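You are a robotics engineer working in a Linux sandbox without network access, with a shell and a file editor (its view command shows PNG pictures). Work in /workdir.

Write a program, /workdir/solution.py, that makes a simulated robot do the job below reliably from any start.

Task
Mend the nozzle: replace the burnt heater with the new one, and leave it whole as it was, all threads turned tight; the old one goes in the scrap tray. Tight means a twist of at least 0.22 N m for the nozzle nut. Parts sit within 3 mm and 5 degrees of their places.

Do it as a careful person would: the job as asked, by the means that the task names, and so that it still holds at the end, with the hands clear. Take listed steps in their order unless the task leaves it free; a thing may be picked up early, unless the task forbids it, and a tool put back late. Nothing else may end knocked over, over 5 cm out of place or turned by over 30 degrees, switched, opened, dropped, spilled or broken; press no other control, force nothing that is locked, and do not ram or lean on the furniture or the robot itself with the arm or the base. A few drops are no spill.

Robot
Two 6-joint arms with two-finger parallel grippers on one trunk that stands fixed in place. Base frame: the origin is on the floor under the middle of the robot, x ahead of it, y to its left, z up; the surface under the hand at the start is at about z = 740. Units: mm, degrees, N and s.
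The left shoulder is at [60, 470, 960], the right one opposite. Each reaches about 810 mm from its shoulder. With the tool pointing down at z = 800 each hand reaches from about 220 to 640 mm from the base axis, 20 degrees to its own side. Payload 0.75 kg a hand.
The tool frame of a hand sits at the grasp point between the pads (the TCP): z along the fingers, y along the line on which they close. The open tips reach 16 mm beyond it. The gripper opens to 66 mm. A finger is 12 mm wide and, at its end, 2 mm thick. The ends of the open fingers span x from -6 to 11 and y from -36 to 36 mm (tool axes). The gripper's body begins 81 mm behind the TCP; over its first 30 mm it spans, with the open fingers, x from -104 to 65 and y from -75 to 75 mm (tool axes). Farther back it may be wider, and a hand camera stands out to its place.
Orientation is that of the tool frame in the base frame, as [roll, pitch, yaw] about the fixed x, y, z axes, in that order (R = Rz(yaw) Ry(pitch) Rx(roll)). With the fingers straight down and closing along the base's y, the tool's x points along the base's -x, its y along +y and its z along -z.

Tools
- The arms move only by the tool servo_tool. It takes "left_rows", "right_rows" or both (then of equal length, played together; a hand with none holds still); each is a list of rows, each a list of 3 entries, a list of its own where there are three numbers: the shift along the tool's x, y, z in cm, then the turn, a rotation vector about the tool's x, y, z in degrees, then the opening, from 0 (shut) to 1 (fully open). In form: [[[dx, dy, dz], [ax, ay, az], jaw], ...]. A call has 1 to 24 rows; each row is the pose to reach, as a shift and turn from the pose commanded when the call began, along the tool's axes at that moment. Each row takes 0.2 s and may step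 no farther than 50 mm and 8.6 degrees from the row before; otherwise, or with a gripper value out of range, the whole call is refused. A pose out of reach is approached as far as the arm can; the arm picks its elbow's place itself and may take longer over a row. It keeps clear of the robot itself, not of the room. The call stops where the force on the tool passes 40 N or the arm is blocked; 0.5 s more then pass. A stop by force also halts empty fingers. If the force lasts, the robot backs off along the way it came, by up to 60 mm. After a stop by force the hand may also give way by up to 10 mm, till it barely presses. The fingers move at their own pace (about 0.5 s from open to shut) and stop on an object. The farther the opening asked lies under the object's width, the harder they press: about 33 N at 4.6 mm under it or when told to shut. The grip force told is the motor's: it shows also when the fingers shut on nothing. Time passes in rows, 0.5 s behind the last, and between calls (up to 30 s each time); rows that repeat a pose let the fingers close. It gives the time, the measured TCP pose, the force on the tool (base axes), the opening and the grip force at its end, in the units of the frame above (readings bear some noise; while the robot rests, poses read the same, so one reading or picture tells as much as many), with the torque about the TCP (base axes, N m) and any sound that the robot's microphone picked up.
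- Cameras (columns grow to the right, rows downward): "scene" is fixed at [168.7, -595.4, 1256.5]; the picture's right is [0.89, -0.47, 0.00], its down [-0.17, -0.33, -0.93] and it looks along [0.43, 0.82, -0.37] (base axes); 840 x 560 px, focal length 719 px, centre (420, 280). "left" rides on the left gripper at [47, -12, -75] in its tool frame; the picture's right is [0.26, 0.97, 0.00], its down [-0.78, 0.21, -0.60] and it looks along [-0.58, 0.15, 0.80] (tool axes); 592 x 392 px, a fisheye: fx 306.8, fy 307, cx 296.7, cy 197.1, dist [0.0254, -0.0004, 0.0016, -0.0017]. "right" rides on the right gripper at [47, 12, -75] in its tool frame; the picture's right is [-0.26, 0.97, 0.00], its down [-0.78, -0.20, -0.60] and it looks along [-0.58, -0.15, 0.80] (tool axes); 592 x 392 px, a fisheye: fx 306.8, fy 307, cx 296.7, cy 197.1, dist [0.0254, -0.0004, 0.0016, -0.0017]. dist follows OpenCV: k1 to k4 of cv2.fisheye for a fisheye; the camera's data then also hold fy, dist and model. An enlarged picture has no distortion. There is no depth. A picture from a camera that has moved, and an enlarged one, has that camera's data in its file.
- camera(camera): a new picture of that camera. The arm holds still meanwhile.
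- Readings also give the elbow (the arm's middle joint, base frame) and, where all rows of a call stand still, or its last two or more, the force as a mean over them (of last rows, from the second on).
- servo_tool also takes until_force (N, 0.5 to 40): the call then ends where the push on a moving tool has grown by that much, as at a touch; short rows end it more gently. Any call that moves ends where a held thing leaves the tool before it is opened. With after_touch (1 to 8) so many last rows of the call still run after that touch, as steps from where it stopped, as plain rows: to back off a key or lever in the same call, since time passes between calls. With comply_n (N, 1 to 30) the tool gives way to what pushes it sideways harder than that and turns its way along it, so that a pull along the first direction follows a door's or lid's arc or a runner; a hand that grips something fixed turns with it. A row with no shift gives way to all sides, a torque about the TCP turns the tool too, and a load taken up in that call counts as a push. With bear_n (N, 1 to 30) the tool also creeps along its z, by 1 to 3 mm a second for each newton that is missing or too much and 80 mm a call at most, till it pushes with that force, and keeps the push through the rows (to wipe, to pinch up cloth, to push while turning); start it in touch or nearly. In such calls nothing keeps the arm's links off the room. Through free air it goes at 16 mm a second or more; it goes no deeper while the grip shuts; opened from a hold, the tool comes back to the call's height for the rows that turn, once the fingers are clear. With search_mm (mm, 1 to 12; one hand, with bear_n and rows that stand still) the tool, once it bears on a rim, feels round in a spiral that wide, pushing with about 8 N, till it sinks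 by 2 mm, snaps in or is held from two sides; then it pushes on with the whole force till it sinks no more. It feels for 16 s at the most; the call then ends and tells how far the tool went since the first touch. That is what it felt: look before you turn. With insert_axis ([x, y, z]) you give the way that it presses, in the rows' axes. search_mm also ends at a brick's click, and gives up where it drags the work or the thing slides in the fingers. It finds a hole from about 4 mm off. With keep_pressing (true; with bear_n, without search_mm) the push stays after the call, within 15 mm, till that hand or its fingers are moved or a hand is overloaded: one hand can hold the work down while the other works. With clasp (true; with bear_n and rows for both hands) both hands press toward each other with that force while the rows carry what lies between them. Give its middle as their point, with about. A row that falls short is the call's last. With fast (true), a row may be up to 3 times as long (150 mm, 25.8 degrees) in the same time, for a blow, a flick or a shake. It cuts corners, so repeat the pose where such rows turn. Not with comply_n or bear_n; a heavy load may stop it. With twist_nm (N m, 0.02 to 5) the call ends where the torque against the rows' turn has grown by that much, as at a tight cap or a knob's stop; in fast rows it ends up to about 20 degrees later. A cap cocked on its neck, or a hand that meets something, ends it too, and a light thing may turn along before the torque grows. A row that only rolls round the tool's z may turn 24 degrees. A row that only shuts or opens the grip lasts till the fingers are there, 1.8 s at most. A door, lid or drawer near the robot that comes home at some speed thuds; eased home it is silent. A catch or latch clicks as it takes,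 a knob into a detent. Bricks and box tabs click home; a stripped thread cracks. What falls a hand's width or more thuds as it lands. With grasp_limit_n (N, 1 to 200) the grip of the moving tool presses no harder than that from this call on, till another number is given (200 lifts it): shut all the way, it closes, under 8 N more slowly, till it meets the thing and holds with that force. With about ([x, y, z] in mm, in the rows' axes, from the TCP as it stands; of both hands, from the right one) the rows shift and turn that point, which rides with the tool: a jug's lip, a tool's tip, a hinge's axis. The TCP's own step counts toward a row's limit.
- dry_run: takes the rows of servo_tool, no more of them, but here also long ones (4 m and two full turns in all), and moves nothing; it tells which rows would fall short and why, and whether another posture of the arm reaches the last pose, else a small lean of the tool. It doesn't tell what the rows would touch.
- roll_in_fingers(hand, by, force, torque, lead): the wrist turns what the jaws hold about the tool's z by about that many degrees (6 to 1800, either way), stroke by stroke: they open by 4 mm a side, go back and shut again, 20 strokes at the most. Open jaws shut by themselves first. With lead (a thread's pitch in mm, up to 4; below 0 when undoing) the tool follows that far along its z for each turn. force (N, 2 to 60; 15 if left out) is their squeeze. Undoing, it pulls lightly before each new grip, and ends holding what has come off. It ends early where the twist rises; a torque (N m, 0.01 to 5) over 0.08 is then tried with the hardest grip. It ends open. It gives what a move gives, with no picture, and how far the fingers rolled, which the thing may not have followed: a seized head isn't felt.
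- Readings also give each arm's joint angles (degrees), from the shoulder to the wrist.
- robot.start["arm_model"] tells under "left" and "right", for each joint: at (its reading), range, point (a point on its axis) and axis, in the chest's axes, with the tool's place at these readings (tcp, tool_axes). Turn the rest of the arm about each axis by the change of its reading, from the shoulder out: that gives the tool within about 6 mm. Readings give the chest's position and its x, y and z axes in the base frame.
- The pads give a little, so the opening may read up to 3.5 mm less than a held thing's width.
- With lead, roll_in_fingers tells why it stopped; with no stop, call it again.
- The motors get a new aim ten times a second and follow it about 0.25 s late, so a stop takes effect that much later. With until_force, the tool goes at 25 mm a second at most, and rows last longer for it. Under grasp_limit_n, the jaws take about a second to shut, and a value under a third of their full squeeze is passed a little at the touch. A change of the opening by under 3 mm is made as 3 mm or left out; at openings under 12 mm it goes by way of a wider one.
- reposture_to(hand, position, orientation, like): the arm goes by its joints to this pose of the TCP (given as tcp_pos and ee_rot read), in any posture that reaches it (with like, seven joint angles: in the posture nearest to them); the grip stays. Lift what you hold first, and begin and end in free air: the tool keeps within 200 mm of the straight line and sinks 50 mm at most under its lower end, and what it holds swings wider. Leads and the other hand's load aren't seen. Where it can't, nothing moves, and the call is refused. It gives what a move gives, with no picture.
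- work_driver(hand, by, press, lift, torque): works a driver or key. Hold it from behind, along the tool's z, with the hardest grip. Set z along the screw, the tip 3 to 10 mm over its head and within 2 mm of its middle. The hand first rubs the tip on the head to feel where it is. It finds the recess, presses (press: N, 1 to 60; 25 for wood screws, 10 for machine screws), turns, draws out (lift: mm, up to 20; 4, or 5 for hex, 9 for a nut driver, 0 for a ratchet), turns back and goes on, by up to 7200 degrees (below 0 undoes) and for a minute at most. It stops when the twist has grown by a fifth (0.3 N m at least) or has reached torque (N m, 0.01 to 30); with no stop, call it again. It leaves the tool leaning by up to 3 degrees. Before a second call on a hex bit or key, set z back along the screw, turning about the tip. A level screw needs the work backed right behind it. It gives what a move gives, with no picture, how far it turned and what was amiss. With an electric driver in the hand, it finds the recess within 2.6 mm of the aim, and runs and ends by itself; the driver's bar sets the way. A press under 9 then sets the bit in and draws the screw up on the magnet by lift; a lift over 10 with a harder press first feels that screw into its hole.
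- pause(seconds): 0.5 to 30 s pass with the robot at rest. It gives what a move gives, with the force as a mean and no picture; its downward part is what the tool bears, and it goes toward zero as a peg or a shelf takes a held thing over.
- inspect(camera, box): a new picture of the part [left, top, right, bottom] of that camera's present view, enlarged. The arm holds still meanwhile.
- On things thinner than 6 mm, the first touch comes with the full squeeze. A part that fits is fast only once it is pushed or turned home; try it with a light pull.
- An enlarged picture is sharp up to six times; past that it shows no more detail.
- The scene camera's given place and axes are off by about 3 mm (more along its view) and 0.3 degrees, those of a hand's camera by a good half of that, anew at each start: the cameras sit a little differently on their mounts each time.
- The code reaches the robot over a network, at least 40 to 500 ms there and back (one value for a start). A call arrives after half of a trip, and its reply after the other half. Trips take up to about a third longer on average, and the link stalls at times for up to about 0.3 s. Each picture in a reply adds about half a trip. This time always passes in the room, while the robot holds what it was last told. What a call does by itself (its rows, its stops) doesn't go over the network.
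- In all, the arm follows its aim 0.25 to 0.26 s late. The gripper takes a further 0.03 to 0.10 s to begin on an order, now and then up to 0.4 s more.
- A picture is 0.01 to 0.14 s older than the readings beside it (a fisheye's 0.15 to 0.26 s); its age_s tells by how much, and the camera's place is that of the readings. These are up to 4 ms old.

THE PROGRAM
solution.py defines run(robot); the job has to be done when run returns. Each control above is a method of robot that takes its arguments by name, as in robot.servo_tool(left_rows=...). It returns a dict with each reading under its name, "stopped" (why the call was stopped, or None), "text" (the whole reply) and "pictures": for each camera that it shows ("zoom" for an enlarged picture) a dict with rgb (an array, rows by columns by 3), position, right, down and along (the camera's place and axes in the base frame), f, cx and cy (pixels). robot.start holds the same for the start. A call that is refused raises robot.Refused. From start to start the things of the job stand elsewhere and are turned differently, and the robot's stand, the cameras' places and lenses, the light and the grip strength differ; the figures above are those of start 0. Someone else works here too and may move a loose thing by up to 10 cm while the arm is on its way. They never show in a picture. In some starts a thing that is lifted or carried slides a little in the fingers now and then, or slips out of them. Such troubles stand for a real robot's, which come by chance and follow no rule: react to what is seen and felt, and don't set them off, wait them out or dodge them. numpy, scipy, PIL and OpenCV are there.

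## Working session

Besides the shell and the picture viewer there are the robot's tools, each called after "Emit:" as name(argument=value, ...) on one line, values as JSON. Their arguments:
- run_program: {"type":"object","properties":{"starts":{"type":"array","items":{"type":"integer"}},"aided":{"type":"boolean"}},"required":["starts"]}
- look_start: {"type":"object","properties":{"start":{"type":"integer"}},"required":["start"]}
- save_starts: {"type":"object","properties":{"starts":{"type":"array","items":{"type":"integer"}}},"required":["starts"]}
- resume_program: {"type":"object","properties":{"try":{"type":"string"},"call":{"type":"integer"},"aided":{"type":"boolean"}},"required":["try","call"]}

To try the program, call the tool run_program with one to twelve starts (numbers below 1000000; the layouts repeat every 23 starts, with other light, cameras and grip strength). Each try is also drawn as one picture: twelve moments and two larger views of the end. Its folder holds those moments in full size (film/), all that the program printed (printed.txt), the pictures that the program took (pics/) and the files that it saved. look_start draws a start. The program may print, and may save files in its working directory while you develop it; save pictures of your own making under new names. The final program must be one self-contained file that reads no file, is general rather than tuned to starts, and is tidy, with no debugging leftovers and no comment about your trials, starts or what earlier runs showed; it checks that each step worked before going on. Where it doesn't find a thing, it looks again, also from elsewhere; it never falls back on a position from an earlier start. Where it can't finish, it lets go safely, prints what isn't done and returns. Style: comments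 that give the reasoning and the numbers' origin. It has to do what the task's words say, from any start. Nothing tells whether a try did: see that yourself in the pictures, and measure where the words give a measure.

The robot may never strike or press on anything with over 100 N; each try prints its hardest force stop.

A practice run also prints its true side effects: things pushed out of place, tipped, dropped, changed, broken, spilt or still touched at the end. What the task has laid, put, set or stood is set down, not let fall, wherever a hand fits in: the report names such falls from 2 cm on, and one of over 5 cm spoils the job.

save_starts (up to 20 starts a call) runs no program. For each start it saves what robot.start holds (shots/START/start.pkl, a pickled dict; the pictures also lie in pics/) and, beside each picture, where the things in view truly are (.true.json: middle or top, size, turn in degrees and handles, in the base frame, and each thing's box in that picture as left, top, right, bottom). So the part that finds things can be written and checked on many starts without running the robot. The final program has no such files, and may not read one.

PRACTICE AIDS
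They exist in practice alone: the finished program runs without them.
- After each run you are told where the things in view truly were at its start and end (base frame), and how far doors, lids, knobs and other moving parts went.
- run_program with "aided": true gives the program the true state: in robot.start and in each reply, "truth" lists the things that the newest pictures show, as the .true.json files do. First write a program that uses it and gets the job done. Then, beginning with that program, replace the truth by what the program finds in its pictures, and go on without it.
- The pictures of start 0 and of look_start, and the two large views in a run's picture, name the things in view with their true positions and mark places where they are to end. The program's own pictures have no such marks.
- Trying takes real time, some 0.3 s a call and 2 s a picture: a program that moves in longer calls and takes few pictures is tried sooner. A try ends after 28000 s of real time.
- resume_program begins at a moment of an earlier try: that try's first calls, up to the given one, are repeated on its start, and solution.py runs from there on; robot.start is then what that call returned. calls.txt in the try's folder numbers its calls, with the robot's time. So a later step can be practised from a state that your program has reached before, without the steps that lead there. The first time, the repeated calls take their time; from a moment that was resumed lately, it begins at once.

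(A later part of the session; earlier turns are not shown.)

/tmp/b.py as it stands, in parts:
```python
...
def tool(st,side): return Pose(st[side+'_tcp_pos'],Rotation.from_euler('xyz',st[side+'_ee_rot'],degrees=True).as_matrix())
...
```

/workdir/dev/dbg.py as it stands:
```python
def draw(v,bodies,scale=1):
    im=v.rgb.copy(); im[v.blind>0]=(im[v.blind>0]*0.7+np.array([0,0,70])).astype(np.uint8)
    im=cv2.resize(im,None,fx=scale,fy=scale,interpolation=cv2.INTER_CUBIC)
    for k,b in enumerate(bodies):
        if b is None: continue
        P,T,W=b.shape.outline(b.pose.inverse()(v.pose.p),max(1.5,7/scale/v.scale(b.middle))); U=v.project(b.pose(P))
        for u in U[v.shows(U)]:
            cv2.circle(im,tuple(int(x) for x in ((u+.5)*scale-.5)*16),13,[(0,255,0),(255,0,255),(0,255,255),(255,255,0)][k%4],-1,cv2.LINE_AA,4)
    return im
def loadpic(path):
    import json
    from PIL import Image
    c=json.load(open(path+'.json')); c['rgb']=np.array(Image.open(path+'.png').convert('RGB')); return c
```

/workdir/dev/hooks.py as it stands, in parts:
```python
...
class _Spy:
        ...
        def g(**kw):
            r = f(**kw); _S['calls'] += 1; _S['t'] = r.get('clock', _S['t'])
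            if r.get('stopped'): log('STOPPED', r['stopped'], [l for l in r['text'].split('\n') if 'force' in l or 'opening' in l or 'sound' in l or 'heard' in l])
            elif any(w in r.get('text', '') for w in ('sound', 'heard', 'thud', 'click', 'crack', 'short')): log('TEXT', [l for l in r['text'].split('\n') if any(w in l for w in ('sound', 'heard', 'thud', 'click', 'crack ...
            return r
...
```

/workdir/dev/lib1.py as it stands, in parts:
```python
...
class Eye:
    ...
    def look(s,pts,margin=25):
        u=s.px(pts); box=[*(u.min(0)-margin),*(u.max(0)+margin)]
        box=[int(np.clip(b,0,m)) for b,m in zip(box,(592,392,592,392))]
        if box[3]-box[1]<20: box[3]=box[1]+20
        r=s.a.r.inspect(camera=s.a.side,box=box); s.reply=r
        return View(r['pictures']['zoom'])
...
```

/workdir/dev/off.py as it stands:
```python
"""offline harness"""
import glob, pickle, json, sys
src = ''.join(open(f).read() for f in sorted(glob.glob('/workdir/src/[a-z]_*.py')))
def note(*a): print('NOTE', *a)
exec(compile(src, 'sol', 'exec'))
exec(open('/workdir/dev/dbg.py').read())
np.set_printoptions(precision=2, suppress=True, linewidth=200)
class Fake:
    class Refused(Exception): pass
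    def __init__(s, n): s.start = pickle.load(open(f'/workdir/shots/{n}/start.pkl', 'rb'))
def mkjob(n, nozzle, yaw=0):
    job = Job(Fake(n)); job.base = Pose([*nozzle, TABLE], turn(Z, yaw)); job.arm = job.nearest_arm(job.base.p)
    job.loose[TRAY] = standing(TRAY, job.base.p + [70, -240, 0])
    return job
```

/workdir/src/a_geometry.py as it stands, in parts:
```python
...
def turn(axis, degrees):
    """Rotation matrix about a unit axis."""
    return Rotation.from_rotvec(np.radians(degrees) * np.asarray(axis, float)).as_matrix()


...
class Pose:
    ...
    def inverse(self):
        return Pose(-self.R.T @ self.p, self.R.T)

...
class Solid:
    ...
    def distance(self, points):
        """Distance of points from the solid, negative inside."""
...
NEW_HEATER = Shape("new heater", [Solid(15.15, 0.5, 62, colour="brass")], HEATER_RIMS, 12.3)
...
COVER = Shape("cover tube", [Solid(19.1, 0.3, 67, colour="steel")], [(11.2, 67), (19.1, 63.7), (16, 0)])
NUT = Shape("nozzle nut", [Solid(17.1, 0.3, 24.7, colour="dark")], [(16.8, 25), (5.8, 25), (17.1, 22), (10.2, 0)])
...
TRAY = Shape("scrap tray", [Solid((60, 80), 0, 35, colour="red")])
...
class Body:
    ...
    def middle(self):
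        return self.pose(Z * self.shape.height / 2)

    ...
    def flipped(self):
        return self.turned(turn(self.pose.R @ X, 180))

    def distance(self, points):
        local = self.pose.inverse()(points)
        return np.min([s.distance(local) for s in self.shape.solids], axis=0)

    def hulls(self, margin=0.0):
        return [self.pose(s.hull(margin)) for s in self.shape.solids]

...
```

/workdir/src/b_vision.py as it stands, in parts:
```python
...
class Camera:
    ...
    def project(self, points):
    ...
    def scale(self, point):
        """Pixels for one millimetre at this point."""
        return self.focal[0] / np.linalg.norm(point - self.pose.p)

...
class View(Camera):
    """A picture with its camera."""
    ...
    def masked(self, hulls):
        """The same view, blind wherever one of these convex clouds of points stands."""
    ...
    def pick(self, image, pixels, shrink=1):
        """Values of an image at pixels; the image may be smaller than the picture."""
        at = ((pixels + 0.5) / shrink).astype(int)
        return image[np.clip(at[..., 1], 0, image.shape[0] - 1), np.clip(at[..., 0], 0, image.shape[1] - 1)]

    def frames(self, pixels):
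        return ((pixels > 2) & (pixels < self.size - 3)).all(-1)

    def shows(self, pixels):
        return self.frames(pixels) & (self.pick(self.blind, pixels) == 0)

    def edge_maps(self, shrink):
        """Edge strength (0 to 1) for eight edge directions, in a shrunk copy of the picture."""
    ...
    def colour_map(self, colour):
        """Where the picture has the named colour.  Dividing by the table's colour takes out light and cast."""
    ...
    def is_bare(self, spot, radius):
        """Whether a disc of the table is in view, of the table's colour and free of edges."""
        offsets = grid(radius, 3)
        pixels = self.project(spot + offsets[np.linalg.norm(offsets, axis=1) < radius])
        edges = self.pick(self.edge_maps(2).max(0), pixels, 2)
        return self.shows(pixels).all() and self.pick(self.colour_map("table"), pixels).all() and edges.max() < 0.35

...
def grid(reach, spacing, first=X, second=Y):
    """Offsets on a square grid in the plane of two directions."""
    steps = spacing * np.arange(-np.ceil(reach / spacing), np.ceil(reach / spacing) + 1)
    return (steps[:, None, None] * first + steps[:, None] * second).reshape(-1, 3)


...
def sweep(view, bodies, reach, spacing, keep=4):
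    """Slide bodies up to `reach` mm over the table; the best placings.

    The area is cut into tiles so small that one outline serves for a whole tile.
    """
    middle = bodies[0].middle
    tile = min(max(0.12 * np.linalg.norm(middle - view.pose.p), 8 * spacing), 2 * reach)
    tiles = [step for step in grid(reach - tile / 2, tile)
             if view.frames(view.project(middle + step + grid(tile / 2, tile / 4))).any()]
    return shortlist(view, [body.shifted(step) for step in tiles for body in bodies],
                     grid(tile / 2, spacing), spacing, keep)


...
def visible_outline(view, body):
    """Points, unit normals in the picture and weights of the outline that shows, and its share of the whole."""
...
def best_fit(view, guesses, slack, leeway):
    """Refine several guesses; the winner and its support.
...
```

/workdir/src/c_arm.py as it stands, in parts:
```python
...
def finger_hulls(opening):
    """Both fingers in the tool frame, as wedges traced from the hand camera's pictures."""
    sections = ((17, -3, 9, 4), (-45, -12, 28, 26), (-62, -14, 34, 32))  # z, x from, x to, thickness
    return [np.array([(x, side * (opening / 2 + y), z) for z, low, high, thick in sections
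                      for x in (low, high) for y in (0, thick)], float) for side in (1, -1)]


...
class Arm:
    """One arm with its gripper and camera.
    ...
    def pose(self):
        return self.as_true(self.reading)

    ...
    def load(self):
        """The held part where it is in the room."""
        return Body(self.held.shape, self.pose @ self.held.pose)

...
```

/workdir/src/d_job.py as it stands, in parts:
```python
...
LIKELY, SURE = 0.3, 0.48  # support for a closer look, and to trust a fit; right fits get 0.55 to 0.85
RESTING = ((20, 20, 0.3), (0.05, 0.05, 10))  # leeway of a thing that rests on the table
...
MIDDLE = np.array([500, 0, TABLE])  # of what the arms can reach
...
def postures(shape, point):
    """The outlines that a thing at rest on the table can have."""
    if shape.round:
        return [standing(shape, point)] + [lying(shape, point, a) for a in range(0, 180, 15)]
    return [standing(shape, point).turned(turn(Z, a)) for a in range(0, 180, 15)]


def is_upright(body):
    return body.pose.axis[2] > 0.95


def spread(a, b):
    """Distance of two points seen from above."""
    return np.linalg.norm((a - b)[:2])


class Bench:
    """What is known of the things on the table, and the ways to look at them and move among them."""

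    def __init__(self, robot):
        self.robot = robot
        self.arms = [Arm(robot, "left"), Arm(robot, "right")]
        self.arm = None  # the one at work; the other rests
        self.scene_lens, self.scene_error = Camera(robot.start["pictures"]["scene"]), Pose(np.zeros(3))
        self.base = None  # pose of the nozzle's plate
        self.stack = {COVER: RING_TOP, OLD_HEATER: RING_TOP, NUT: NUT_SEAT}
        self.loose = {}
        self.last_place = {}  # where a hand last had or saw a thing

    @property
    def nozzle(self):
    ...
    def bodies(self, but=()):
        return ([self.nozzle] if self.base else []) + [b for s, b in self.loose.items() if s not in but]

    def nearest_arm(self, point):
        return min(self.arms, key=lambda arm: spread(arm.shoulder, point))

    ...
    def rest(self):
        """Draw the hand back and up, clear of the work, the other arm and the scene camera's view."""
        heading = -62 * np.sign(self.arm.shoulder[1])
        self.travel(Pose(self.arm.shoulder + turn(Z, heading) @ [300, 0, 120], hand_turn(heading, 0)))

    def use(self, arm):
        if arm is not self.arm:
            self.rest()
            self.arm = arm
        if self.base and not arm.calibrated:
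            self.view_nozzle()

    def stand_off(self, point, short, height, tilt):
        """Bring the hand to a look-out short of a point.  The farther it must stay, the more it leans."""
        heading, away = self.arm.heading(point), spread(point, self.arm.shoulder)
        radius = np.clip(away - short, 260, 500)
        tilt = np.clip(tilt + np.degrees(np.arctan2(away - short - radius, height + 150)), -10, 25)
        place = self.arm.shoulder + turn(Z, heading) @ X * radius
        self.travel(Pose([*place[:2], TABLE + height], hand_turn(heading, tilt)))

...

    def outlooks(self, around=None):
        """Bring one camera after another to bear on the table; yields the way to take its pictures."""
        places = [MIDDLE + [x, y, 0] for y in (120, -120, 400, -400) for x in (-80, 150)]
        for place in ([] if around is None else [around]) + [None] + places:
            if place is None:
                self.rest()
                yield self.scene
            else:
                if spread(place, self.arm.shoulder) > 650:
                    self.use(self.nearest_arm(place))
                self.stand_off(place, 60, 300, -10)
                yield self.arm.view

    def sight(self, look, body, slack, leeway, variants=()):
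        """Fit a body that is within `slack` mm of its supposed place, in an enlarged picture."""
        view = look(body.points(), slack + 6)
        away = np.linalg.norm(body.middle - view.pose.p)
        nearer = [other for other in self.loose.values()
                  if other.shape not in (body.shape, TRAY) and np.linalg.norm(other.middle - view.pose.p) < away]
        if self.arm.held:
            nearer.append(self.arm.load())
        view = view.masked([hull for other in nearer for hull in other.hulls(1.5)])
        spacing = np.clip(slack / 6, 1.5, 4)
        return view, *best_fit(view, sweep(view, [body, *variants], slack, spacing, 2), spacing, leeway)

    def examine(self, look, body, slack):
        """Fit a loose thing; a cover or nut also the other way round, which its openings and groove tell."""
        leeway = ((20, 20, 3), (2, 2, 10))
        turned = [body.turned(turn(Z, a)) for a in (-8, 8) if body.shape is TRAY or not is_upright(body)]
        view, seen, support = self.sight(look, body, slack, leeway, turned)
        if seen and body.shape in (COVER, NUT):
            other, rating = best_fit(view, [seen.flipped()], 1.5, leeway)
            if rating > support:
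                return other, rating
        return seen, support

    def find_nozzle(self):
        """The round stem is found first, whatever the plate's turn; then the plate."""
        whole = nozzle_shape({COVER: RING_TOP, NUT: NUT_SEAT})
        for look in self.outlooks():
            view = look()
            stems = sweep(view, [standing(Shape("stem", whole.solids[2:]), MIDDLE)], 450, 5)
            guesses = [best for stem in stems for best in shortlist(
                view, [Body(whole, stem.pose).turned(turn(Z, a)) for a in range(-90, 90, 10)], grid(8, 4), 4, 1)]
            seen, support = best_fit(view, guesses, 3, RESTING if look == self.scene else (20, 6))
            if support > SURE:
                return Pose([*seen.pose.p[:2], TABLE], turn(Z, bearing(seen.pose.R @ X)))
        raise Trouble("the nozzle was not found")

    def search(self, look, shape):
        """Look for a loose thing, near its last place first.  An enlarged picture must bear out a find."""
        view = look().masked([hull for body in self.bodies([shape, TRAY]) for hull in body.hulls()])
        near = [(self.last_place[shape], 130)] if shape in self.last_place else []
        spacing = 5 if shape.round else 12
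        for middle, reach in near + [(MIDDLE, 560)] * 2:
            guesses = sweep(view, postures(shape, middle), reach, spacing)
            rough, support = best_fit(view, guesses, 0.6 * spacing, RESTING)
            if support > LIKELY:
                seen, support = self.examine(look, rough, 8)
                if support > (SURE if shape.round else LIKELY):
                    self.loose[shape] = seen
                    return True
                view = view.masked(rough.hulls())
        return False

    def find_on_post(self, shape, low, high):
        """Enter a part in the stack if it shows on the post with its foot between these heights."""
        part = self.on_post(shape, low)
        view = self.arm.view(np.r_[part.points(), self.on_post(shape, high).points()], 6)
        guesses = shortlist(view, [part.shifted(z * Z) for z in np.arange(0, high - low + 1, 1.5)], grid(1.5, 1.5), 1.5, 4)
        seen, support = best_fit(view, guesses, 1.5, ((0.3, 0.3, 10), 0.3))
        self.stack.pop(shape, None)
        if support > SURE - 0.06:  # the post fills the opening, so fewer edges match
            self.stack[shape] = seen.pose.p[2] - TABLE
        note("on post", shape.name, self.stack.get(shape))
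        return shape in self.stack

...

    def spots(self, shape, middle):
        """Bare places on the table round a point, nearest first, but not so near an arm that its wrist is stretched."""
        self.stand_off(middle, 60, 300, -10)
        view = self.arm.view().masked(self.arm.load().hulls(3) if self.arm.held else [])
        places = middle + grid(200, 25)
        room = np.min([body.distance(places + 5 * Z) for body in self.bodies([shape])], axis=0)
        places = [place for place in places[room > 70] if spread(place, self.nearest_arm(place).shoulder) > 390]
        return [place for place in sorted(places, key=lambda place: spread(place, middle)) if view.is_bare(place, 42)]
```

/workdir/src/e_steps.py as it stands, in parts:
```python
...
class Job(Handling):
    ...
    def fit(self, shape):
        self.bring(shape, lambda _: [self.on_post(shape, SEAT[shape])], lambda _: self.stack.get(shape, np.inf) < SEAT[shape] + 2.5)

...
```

```bash
cd /workdir; python3 - <<'EOF'
import re
p='src/d_job.py'; s=open(p).read()

old=s[s.index('    def outlooks(self'):s.index('    def sight(self')]
new='''    def outlooks(self, around=None):
        """Bring one camera after another to bear on the table; yields the way to take its pictures.

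        Each round begins a little elsewhere, so that what misled or hid behind a finger once doesn't again.
        """
        self.rounds += 1
        near = [] if around is None else [around + 70 * turn(Z, 50 * self.rounds + a) @ X for a in (0, 120, 240)]
        for place in near + [None] + [MIDDLE + [x, y, 0] for y in (120, -120, 400, -400) for x in (-80, 150)]:
            if place is None:
                self.rest()
                yield self.scene
            else:
                if spread(place, self.arm.shoulder) > 680:
                    self.use(self.nearest_arm(place))
                self.stand_off(place, 60, 300, -10)
                yield self.arm.view

'''
s=s.replace(old,new)
s=s.replace('''        self.last_place = {}  # where a hand last had or saw a thing
''','''        self.last_place = {}  # where a hand last had or saw a thing
        self.rounds = 0  # of searching
''')

old=s[s.index('        if seen and body.shape in (COVER, NUT):'):s.index('    def find_nozzle')]
new='''        if seen and body.shape in (COVER, NUT):
            other, rating = best_fit(view, [seen.flipped()], 1.5, leeway)
            if rating > support:
                seen, support = other, rating
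        return seen, support * wholeness(view, seen)

'''
s=s.replace(old,new)

old=s[s.index('    def search(self'):s.index('    def find_on_post')]
new='''    def search(self, look, shape):
        """Look for a loose thing.  The likeliest places are enlarged, and the best of them must be sure."""
        known = [hull for body in self.bodies([shape, TRAY]) for hull in body.hulls(1.5)[body.shape.name == "nozzle":]]
        finds = [self.examine(look, rough, 8) for rough in candidates(look().masked(known), shape)]
        seen, support = max(finds, key=lambda find: find[1], default=(None, 0.0))
        if support > (SURE if shape.round else LIKELY):
            self.loose[shape] = seen
        return shape in self.loose

'''
s=s.replace(old,new)

old=s[s.index('    def spots(self'):]
new='''    def spots(self, shape, middle):
        """Bare places on the table round a point, the handiest first.  The fingers hide some, so it may take several looks."""
        def cost(place):  # near its shoulder an arm works with a stretched wrist and lands less surely
            return spread(place, middle) + 2 * max(0, 400 - spread(place, self.nearest_arm(place).shoulder))

        places = middle + grid(200, 25)
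        room = np.min([body.distance(places + 5 * Z) for body in self.bodies([shape])], axis=0)
        unseen, bare = sorted(places[room > 70], key=cost), []
        for _ in range(4):
            if unseen and len(bare) < 15:
                self.stand_off(unseen[0], 60, 300, -10)
                view = self.arm.view().masked(self.arm.load().hulls(3) if self.arm.held else [])
                bare += [place for place in unseen if view.is_bare(place, 42)]
                unseen = [place for place in unseen[1:] if not view.shows(view.project(place + grid(30, 30))).all()]
        return sorted({tuple(place): place for place in bare}.values(), key=cost)
'''
s=s.replace(old,new)

s=s.replace('''class Bench:
''','''def wholeness(view, body):
    """1 for a part that is mostly in view; less for a bit of outline, which would fit any edge."""
    return 1.0 if body is None or body.shape is TRAY else min(1.0, visible_outline(view, body)[3] / 0.6) ** 2


def candidates(view, shape):
    """Rough fits of a resting thing at the few places where it may be."""
    spacing, fits = 5 if shape.round else 12, []
    guesses = sweep(view, postures(shape, MIDDLE), 520, spacing, 150)
    while guesses and len(fits) < 8:
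        place = guesses[0].middle
        body, support = best_fit(view, [g for g in guesses if spread(g.middle, place) < 35][:4], 0.6 * spacing, RESTING)
        fits.append((support * wholeness(view, body), body))
        guesses = [g for g in guesses if spread(g.middle, place) >= 35]
    return [body for support, body in sorted(fits, key=lambda fit: -fit[0])[:3] if support > LIKELY]


class Bench:
''')
open(p,'w').write(s)

p='src/b_vision.py'; s=open(p).read()
s=s.replace('''    tiles = [step for step in grid(reach - tile / 2, tile)
             if view.frames(view.project(middle + step + grid(tile / 2, tile / 4))).any()]
''','''    tiles = [step for step in grid(reach - tile / 2, tile) if view.scale(middle + step) > 0.45  # farther off, a part is a blur
             and view.frames(view.project(middle + step + grid(tile / 2, tile / 4))).any()]
''')
open(p,'w').write(s)
EOF
ls runs | tail -30; for r in runs/012* runs/013*; do echo $r; ls $r/pics | grep -v zoom | grep png | tr '\n' ' '; echo; done
```

```text
002_start0
003_start0
004_start0
005_start0
006_start0
007_start0
007_start5
007_start7
008_start0
009_start0
010_start0
010_start5
011_start0
011_start10
012_start0
012_start10
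012_start2
012_start5
013_start0
013_start14
013_start2
013_start5
runs/012_start0
000_left.png 000_right.png 000_scene.png 006_scene.png 007_scene.png 008_scene.png 074_left.png 103_left.png 
runs/012_start10
000_left.png 000_right.png 000_scene.png 006_scene.png 007_scene.png 008_scene.png 085_left.png 109_left.png 134_left.png 268_left.png 313_left.png 363_left.png 409_left.png 469_left.png 516_left.png 562_left.png 570_left.png 574_scene.png 578_left.png 582_left.png 586_right.png 589_right.png 594_left.png 598_left.png 604_right.png 607_right.png 612_scene.png 616_left.png 619_left.png 623_right.png 626_right.png 630_left.png 633_left.png 639_right.png 642_right.png 
runs/012_start2
000_left.png 000_right.png 000_scene.png 006_scene.png 007_scene.png 008_scene.png 086_right.png 108_right.png 156_right.png 264_right.png 317_right.png 374_right.png 431_right.png 486_right.png 533_right.png 582_right.png 632_right.png 682_right.png 732_right.png 
runs/012_start5
000_left.png 000_right.png 000_scene.png 006_scene.png 007_scene.png 008_scene.png 091_left.png 115_left.png 135_left.png 140_scene.png 144_left.png 149_left.png 158_right.png 161_right.png 167_left.png 171_left.png 178_right.png 182_right.png 187_scene.png 191_left.png 194_left.png 199_right.png 202_right.png 207_left.png 210_left.png 214_right.png 218_right.png 223_scene.png 227_left.png 230_left.png 235_right.png 238_right.png 242_left.png 246_left.png 251_right.png 254_right.png 260_scene.png 264_left.png 267_left.png 271_right.png 275_right.png 279_left.png 282_left.png 288_right.png 291_right.png 296_scene.png 300_left.png 303_left.png 308_left.png 313_scene.png 317_left.png 321_left.png 326_right.png 330_right.png 335_left.png 339_left.png 345_right.png 348_right.png 353_scene.png 357_left.png 360_left.png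 364_right.png 367_right.png 372_left.png 375_left.png 380_right.png 383_right.png 388_scene.png 392_left.png 395_left.png 399_right.png 402_right.png 406_left.png 410_left.png 415_right.png 418_right.png 423_scene.png 427_left.png 430_left.png 434_right.png 437_right.png 441_left.png 445_left.png 450_right.png 453_right.png 
runs/013_start0
000_left.png 000_right.png 000_scene.png 006_scene.png 007_scene.png 009_scene.png 017_left.png 040_left.png 044_left.png 073_scene.png 131_left.png 133_left.png 136_left.png 138_left.png 140_left.png 142_left.png 145_left.png 147_left.png 
runs/013_start14
000_left.png 000_right.png 000_scene.png 006_scene.png 007_scene.png 009_scene.png 017_left.png 038_left.png 042_left.png 045_left.png 057_left.png 061_left.png 064_left.png 075_left.png 079_left.png 087_left.png 090_left.png 098_left.png 101_left.png 104_left.png 114_left.png 117_left.png 125_left.png 128_left.png 135_left.png 138_left.png 146_left.png 149_left.png 156_left.png 159_left.png 161_left.png 171_left.png 174_left.png 176_left.png 185_left.png 189_left.png 191_left.png 200_left.png 203_left.png 206_left.png 215_left.png 218_left.png 281_left.png 299_left.png 301_scene.png 303_left.png 327_left.png 330_left.png 332_left.png 336_scene.png 339_left.png 357_left.png 360_left.png 362_left.png 371_left.png 377_left.png 379_left.png 381_left.png 383_left.png 385_left.png 387_left.png 389_left.png 391_left.png 393_left.png 395_left.png 397_left.png 400_left.png 402_left.png 404_left.png 406_left.png 408_left.png 410_left.png 412_left.png 414_left.png 416_left.png 418_left.png 420_left.png 422_left.png 425_left.png 427_left.png 429_left.png 431_left.png 433_left.png 
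runs/013_start2
000_left.png 000_right.png 000_scene.png 006_scene.png 007_scene.png 009_scene.png 017_right.png 051_right.png 055_right.png 085_scene.png 163_right.png 166_right.png 168_right.png 170_right.png 172_right.png 175_right.png 177_right.png 179_right.png 
runs/013_start5
000_left.png 000_right.png 000_scene.png 006_scene.png 007_scene.png 009_scene.png 017_left.png 042_left.png 046_left.png 076_scene.png 128_left.png 145_left.png 147_scene.png 149_left.png 169_left.png 171_scene.png 173_left.png 192_left.png 198_left.png 201_left.png 203_left.png 205_left.png 207_left.png 209_left.png 212_left.png 214_left.png 216_left.png 218_left.png 220_left.png 223_left.png 225_left.png 227_left.png 229_left.png 231_left.png 234_left.png 236_left.png 238_left.png 240_left.png 242_left.png 244_left.png 247_left.png 249_left.png 251_left.png 253_left.png 255_left.png 257_left.png 260_left.png 262_left.png 
```

```bash
cd /workdir; cat > /tmp/t3.py <<'EOF'
exec(open('/workdir/dev/off.py').read())
import time
from PIL import Image
cases = [('013_start14', 14, '038_left', NEW_HEATER), ('013_start14', 14, '057_left', NEW_HEATER), ('013_start14', 14, '075_left', NEW_HEATER), ('013_start5', 5, '192_left', COVER),
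 ('013_start5', 5, '169_left', NUT), ('013_start5', 5, '145_left', NUT), ('013_start14', 14, '357_left', COVER), ('013_start14', 14, '371_left', COVER),('013_start14', 14, '377_left', COVER),
 ('012_start5', 5, '135_left', COVER), ('012_start5', 5, '140_scene', COVER), ('012_start5', 5, '144_left', COVER), ('012_start10', 10, '570_left', COVER), ('012_start10', 10, '574_scene', COVER), ('013_start2', 2, '051_right', NEW_HEATER), ('013_start0', 0, '040_left', NEW_HEATER)]
ims = []
for run_, n, pic, shape in cases:
    v = View(loadpic(f'runs/{run_}/pics/{pic}')); side = pic.split('_')[1]
    if side != 'scene':
        arm = Arm(Fake(n), side); tool = v.pose @ arm.lens.pose.inverse()
        v = v.masked([tool(h) for h in finger_hulls(66)])
    t = time.time(); _bf = best_fit; rec = []
    def best_fit(*a):
        r = _bf(*a); rec.append(r); return r
    c = candidates(v, shape); best_fit = _bf
    print(run_, pic, shape.name, f'{time.time()-t:.1f}s', [(round(s * wholeness(v, b), 2), b.middle[:2].round().tolist(), 'up' if is_upright(b) else 'ly') for b, s in rec if b])
    ims.append(cv2.resize(draw(v, c), (592, 392)))
Image.fromarray(np.vstack([np.hstack(ims[i:i+4]) for i in range(0, 16, 4)])).resize((2000, 1324)).save('/tmp/m.png')
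EOF
python3 /tmp/t3.py
```

```text
013_start14 038_left new heater 6.2s [(np.float64(0.31), [353.0, 237.0], 'up'), (np.float64(0.14), [377.0, 121.0], 'ly'), (np.float64(0.16), [548.0, 368.0], 'ly'), (np.float64(0.58), [573.0, 462.0], 'ly'), (np.float64(0.09), [286.0, -78.0], 'ly'), (np.float64(0.12), [161.0, 103.0], 'ly'), (np.float64(0.25), [635.0, 483.0], 'ly'), (np.float64(0.14), [226.0, 213.0], 'ly')]
013_start14 057_left new heater 6.5s [(np.float64(0.31), [368.0, 235.0], 'ly'), (np.float64(0.14), [378.0, 121.0], 'ly'), (np.float64(0.11), [551.0, 372.0], 'ly'), (np.float64(0.53), [573.0, 462.0], 'ly'), (np.float64(0.17), [287.0, -76.0], 'ly'), (np.float64(0.16), [160.0, 95.0], 'ly'), (np.float64(0.2), [635.0, 486.0], 'ly'), (np.float64(0.08), [233.0, 241.0], 'ly')]
013_start14 075_left new heater 6.8s [(np.float64(0.35), [354.0, 229.0], 'up'), (np.float64(0.12), [377.0, 121.0], 'ly'), (np.float64(0.09), [541.0, 390.0], 'ly'), (np.float64(0.45), [573.0, 462.0], 'ly'), (np.float64(0.05), [286.0, -42.0], 'ly'), (np.float64(0.2), [159.0, 93.0], 'ly'), (np.float64(0.16), [576.0, -94.0], 'ly'), (np.float64(0.09), [232.0, 239.0], 'ly')]
013_start5 192_left cover tube 11.5s [(np.float64(0.47), [347.0, 461.0], 'up'), (np.float64(0.37), [431.0, 202.0], 'ly'), (np.float64(0.5), [792.0, 259.0], 'ly'), (np.float64(0.21), [207.0, 171.0], 'ly'), (np.float64(0.33), [539.0, 357.0], 'up'), (np.float64(0.47), [428.0, 326.0], 'ly'), (np.float64(0.5), [823.0, 257.0], 'ly'), (np.float64(0.56), [935.0, 247.0], 'ly')]
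013_start5 169_left nozzle nut 5.6s [(np.float64(0.71), [579.0, 360.0], 'up'), (np.float64(0.54), [351.0, 475.0], 'up'), (np.float64(0.28), [542.0, 448.0], 'up'), (np.float64(0.06), [219.0, 598.0], 'ly'), (np.float64(0.29), [869.0, 290.0], 'ly'), (np.float64(0.13), [231.0, -46.0], 'ly'), (np.float64(0.09), [757.0, 170.0], 'ly'), (np.float64(0.38), [822.0, 298.0], 'ly')]
013_start5 145_left nozzle nut 7.0s [(np.float64(0.57), [837.0, 310.0], 'ly'), (np.float64(0.63), [783.0, 309.0], 'ly'), (np.float64(0.73), [362.0, 149.0], 'up'), (np.float64(0.52), [344.0, 483.0], 'up'), (np.float64(0.62), [534.0, 67.0], 'ly'), (np.float64(0.53), [449.0, 232.0], 'ly'), (np.float64(0.21), [217.0, 337.0], 'ly')]
013_start14 357_left cover tube 9.7s [(np.float64(0.1), [419.0, 236.0], 'ly'), (np.float64(0.49), [370.0, 238.0], 'ly'), (np.float64(0.25), [225.0, 176.0], 'ly'), (np.float64(0.41), [914.0, 311.0], 'ly'), (np.float64(0.46), [367.0, 473.0], 'up'), (np.float64(0.04), [503.0, 543.0], 'ly'), (np.float64(0.47), [776.0, 322.0], 'ly'), (np.float64(0.31), [514.0, 291.0], 'up')]
013_start14 371_left cover tube 10.3s [(np.float64(0.08), [419.0, 237.0], 'ly'), (np.float64(0.24), [226.0, 162.0], 'ly'), (np.float64(0.42), [370.0, 239.0], 'ly'), (np.float64(0.44), [370.0, 478.0], 'up'), (np.float64(0.54), [914.0, 311.0], 'ly'), (np.float64(0.33), [516.0, 298.0], 'up'), (np.float64(0.37), [799.0, 334.0], 'ly'), (np.float64(0.12), [507.0, 520.0], 'ly')]
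013_start14 377_left cover tube 12.1s [(np.float64(0.17), [319.0, 87.0], 'ly'), (np.float64(0.47), [535.0, 289.0], 'ly'), (np.float64(0.46), [349.0, 235.0], 'up'), (np.float64(0.46), [506.0, 102.0], 'ly'), (np.float64(0.5), [843.0, 28.0], 'ly'), (np.float64(0.41), [550.0, 34.0], 'ly'), (np.float64(0.52), [828.0, -41.0], 'ly'), (np.float64(0.12), [224.0, 257.0], 'ly')]
012_start5 135_left cover tube 11.7s [(np.float64(0.61), [530.0, 19.0], 'ly'), (np.float64(0.3), [860.0, 489.0], 'ly'), (np.float64(0.39), [436.0, 200.0], 'ly'), (np.float64(0.57), [783.0, 262.0], 'ly'), (np.float64(0.45), [342.0, 460.0], 'up'), (np.float64(0.19), [827.0, 487.0], 'ly'), (np.float64(0.35), [495.0, 190.0], 'ly'), (np.float64(0.3), [483.0, 101.0], 'ly')]
012_start5 140_scene cover tube 14.4s [(np.float64(0.61), [346.0, 370.0], 'ly'), (np.float64(0.51), [903.0, 24.0], 'ly'), (np.float64(0.51), [1054.0, 390.0], 'ly'), (np.float64(0.63), [491.0, 259.0], 'ly'), (np.float64(0.39), [347.0, 223.0], 'ly'), (np.float64(0.48), [885.0, 77.0], 'ly'), (np.float64(0.47), [868.0, -3.0], 'ly'), (np.float64(0.63), [483.0, 238.0], 'ly')]
012_start5 144_left cover tube 15.8s [(np.float64(0.42), [349.0, 192.0], 'up'), (np.float64(0.53), [869.0, -79.0], 'ly'), (np.float64(0.43), [332.0, 346.0], 'ly'), (np.float64(0.51), [478.0, 96.0], 'up'), (np.float64(0.52), [466.0, 53.0], 'ly'), (np.float64(0.47), [447.0, 202.0], 'ly'), (np.float64(0.12), [460.0, -124.0], 'ly'), (np.float64(0.51), [853.0, 0.0], 'ly')]
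012_start10 570_left cover tube 13.9s [(np.float64(0.35), [556.0, 268.0], 'ly'), (np.float64(0.53), [537.0, 164.0], 'ly'), (np.float64(0.35), [216.0, 354.0], 'ly'), (np.float64(0.35), [402.0, 251.0], 'up'), (np.float64(0.04), [466.0, 300.0], 'ly'), (np.float64(0.15), [226.0, 110.0], 'ly'), (np.float64(0.43), [534.0, 119.0], 'ly'), (np.float64(0.41), [286.0, 182.0], 'ly')]
012_start10 574_scene cover tube 12.6s [(np.float64(0.43), [862.0, -23.0], 'ly'), (np.float64(0.45), [882.0, 336.0], 'ly'), (np.float64(0.47), [848.0, -44.0], 'ly'), (np.float64(0.56), [547.0, 178.0], 'ly'), (np.float64(0.27), [1052.0, 63.0], 'ly'), (np.float64(0.49), [214.0, -130.0], 'ly'), (np.float64(0.49), [287.0, 162.0], 'ly'), (np.float64(0.44), [797.0, 232.0], 'ly')]
013_start2 051_right new heater 6.2s [(np.float64(0.28), [654.0, -242.0], 'ly'), (np.float64(0.67), [392.0, -306.0], 'ly'), (np.float64(0.13), [596.0, -255.0], 'ly'), (np.float64(0.22), [628.0, -248.0], 'ly'), (np.float64(0.07), [525.0, -253.0], 'ly'), (np.float64(0.58), [842.0, -198.0], 'ly'), (np.float64(0.16), [202.0, -244.0], 'ly'), (np.float64(0.25), [257.0, -30.0], 'ly')]
013_start0 040_left new heater 5.7s [(np.float64(0.46), [831.0, 72.0], 'ly'), (np.float64(0.71), [381.0, 348.0], 'ly'), (np.float64(0.45), [833.0, 71.0], 'ly'), (np.float64(0.39), [503.0, 239.0], 'ly'), (np.float64(0.14), [471.0, 250.0], 'ly'), (np.float64(0.15), [464.0, 174.0], 'ly'), (np.float64(0.23), [735.0, 125.0], 'ly'), (np.float64(0.18), [532.0, 227.0], 'ly')]
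```

View /tmp/m.png

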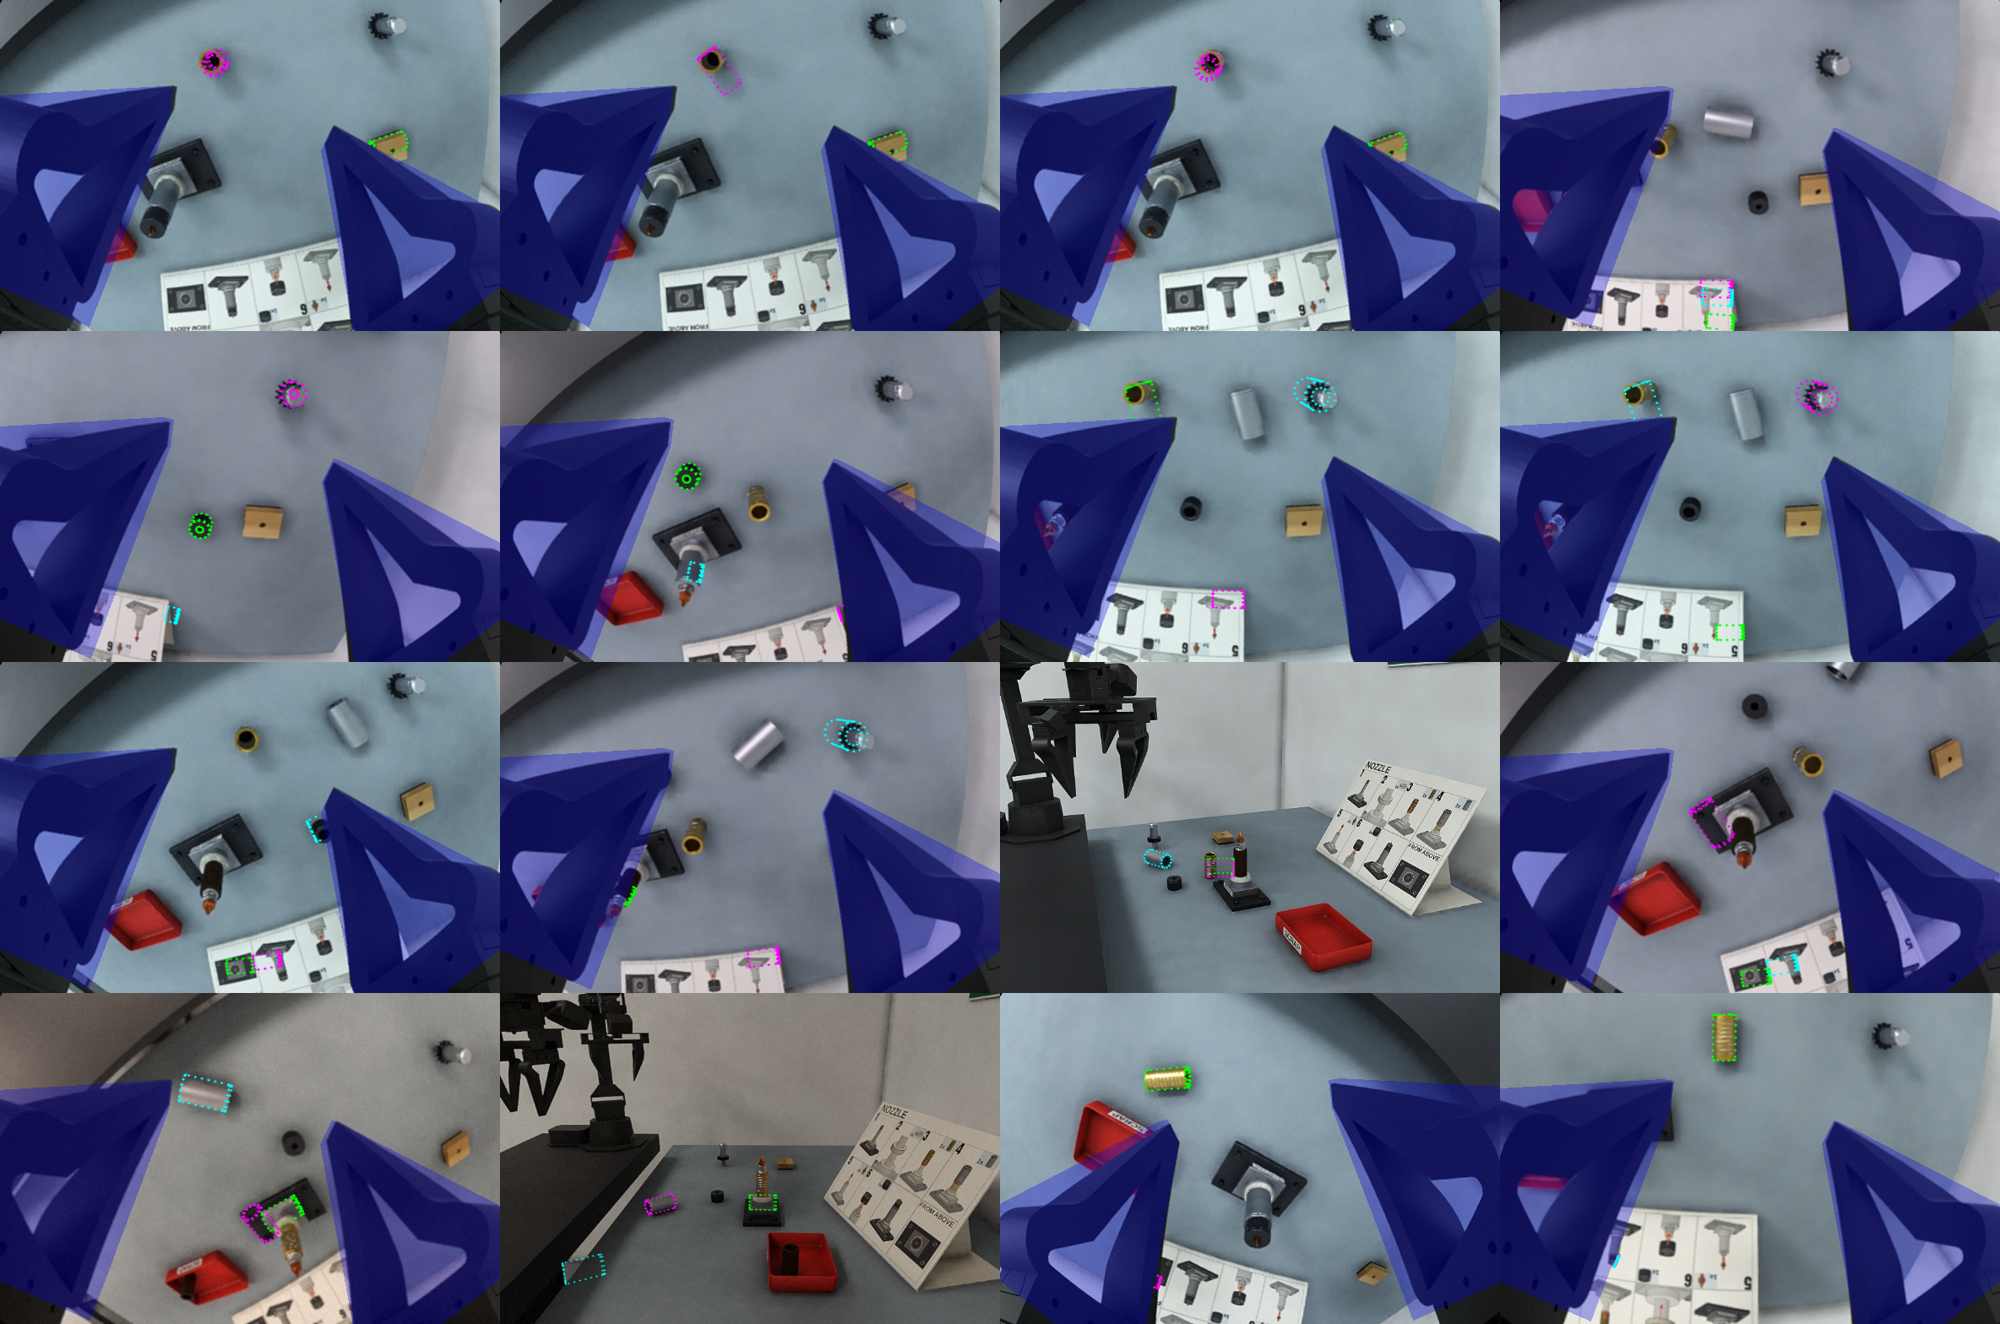

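```bash
cd /workdir; cat > /tmp/t4.py <<'EOF'
exec(open('/workdir/dev/off.py').read())
import time
from PIL import Image
cases = [('013_start14', 14, '038_left', NEW_HEATER), ('013_start5', 5, '192_left', COVER),
 ('013_start5', 5, '145_left', NUT), ('013_start14', 14, '357_left', COVER), ('013_start14', 14, '377_left', COVER),
 ('012_start5', 5, '135_left', COVER), ('012_start5', 5, '140_scene', COVER), ('012_start10', 10, '570_left', COVER), ('012_start10', 10, '574_scene', COVER), ('013_start2', 2, '051_right', NEW_HEATER), ('013_start0', 0, '040_left', NEW_HEATER),('012_start10', 10, '578_left', COVER)]
ims = []
for run_, n, pic, shape in cases:
    v = View(loadpic(f'runs/{run_}/pics/{pic}')); side = pic.split('_')[1]
    if side != 'scene':
        arm = Arm(Fake(n), side); tool = v.pose @ arm.lens.pose.inverse()
        v = v.masked([tool(h) for h in finger_hulls(66)])
    places = MIDDLE + 15*Z + grid(400, 2.5); n = int(len(places)**.5)
    px = v.project(places)
    rgb = v.pick(v.rgb, px).reshape(n,n,3).copy()
    e = v.pick(v.edge_maps(2).max(0), px, 2).reshape(n,n); t = v.pick(v.colour_map('table'), px).reshape(n,n); sh = v.shows(px).reshape(n,n)
    m = np.zeros((n,n,3),np.uint8); m[...,1] = np.clip(e*255,0,255); m[...,0] = (1-t)*200; m[e>.35,2]=255; m[~sh]=60; rgb[~sh]//=3
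    ims.append(np.hstack([rgb, m]))
Image.fromarray(np.vstack([np.hstack(ims[i:i+3]) for i in range(0, 12, 3)])).save('/tmp/m.png')
EOF
python3 /tmp/t4.py
```

```text
(no output)
```

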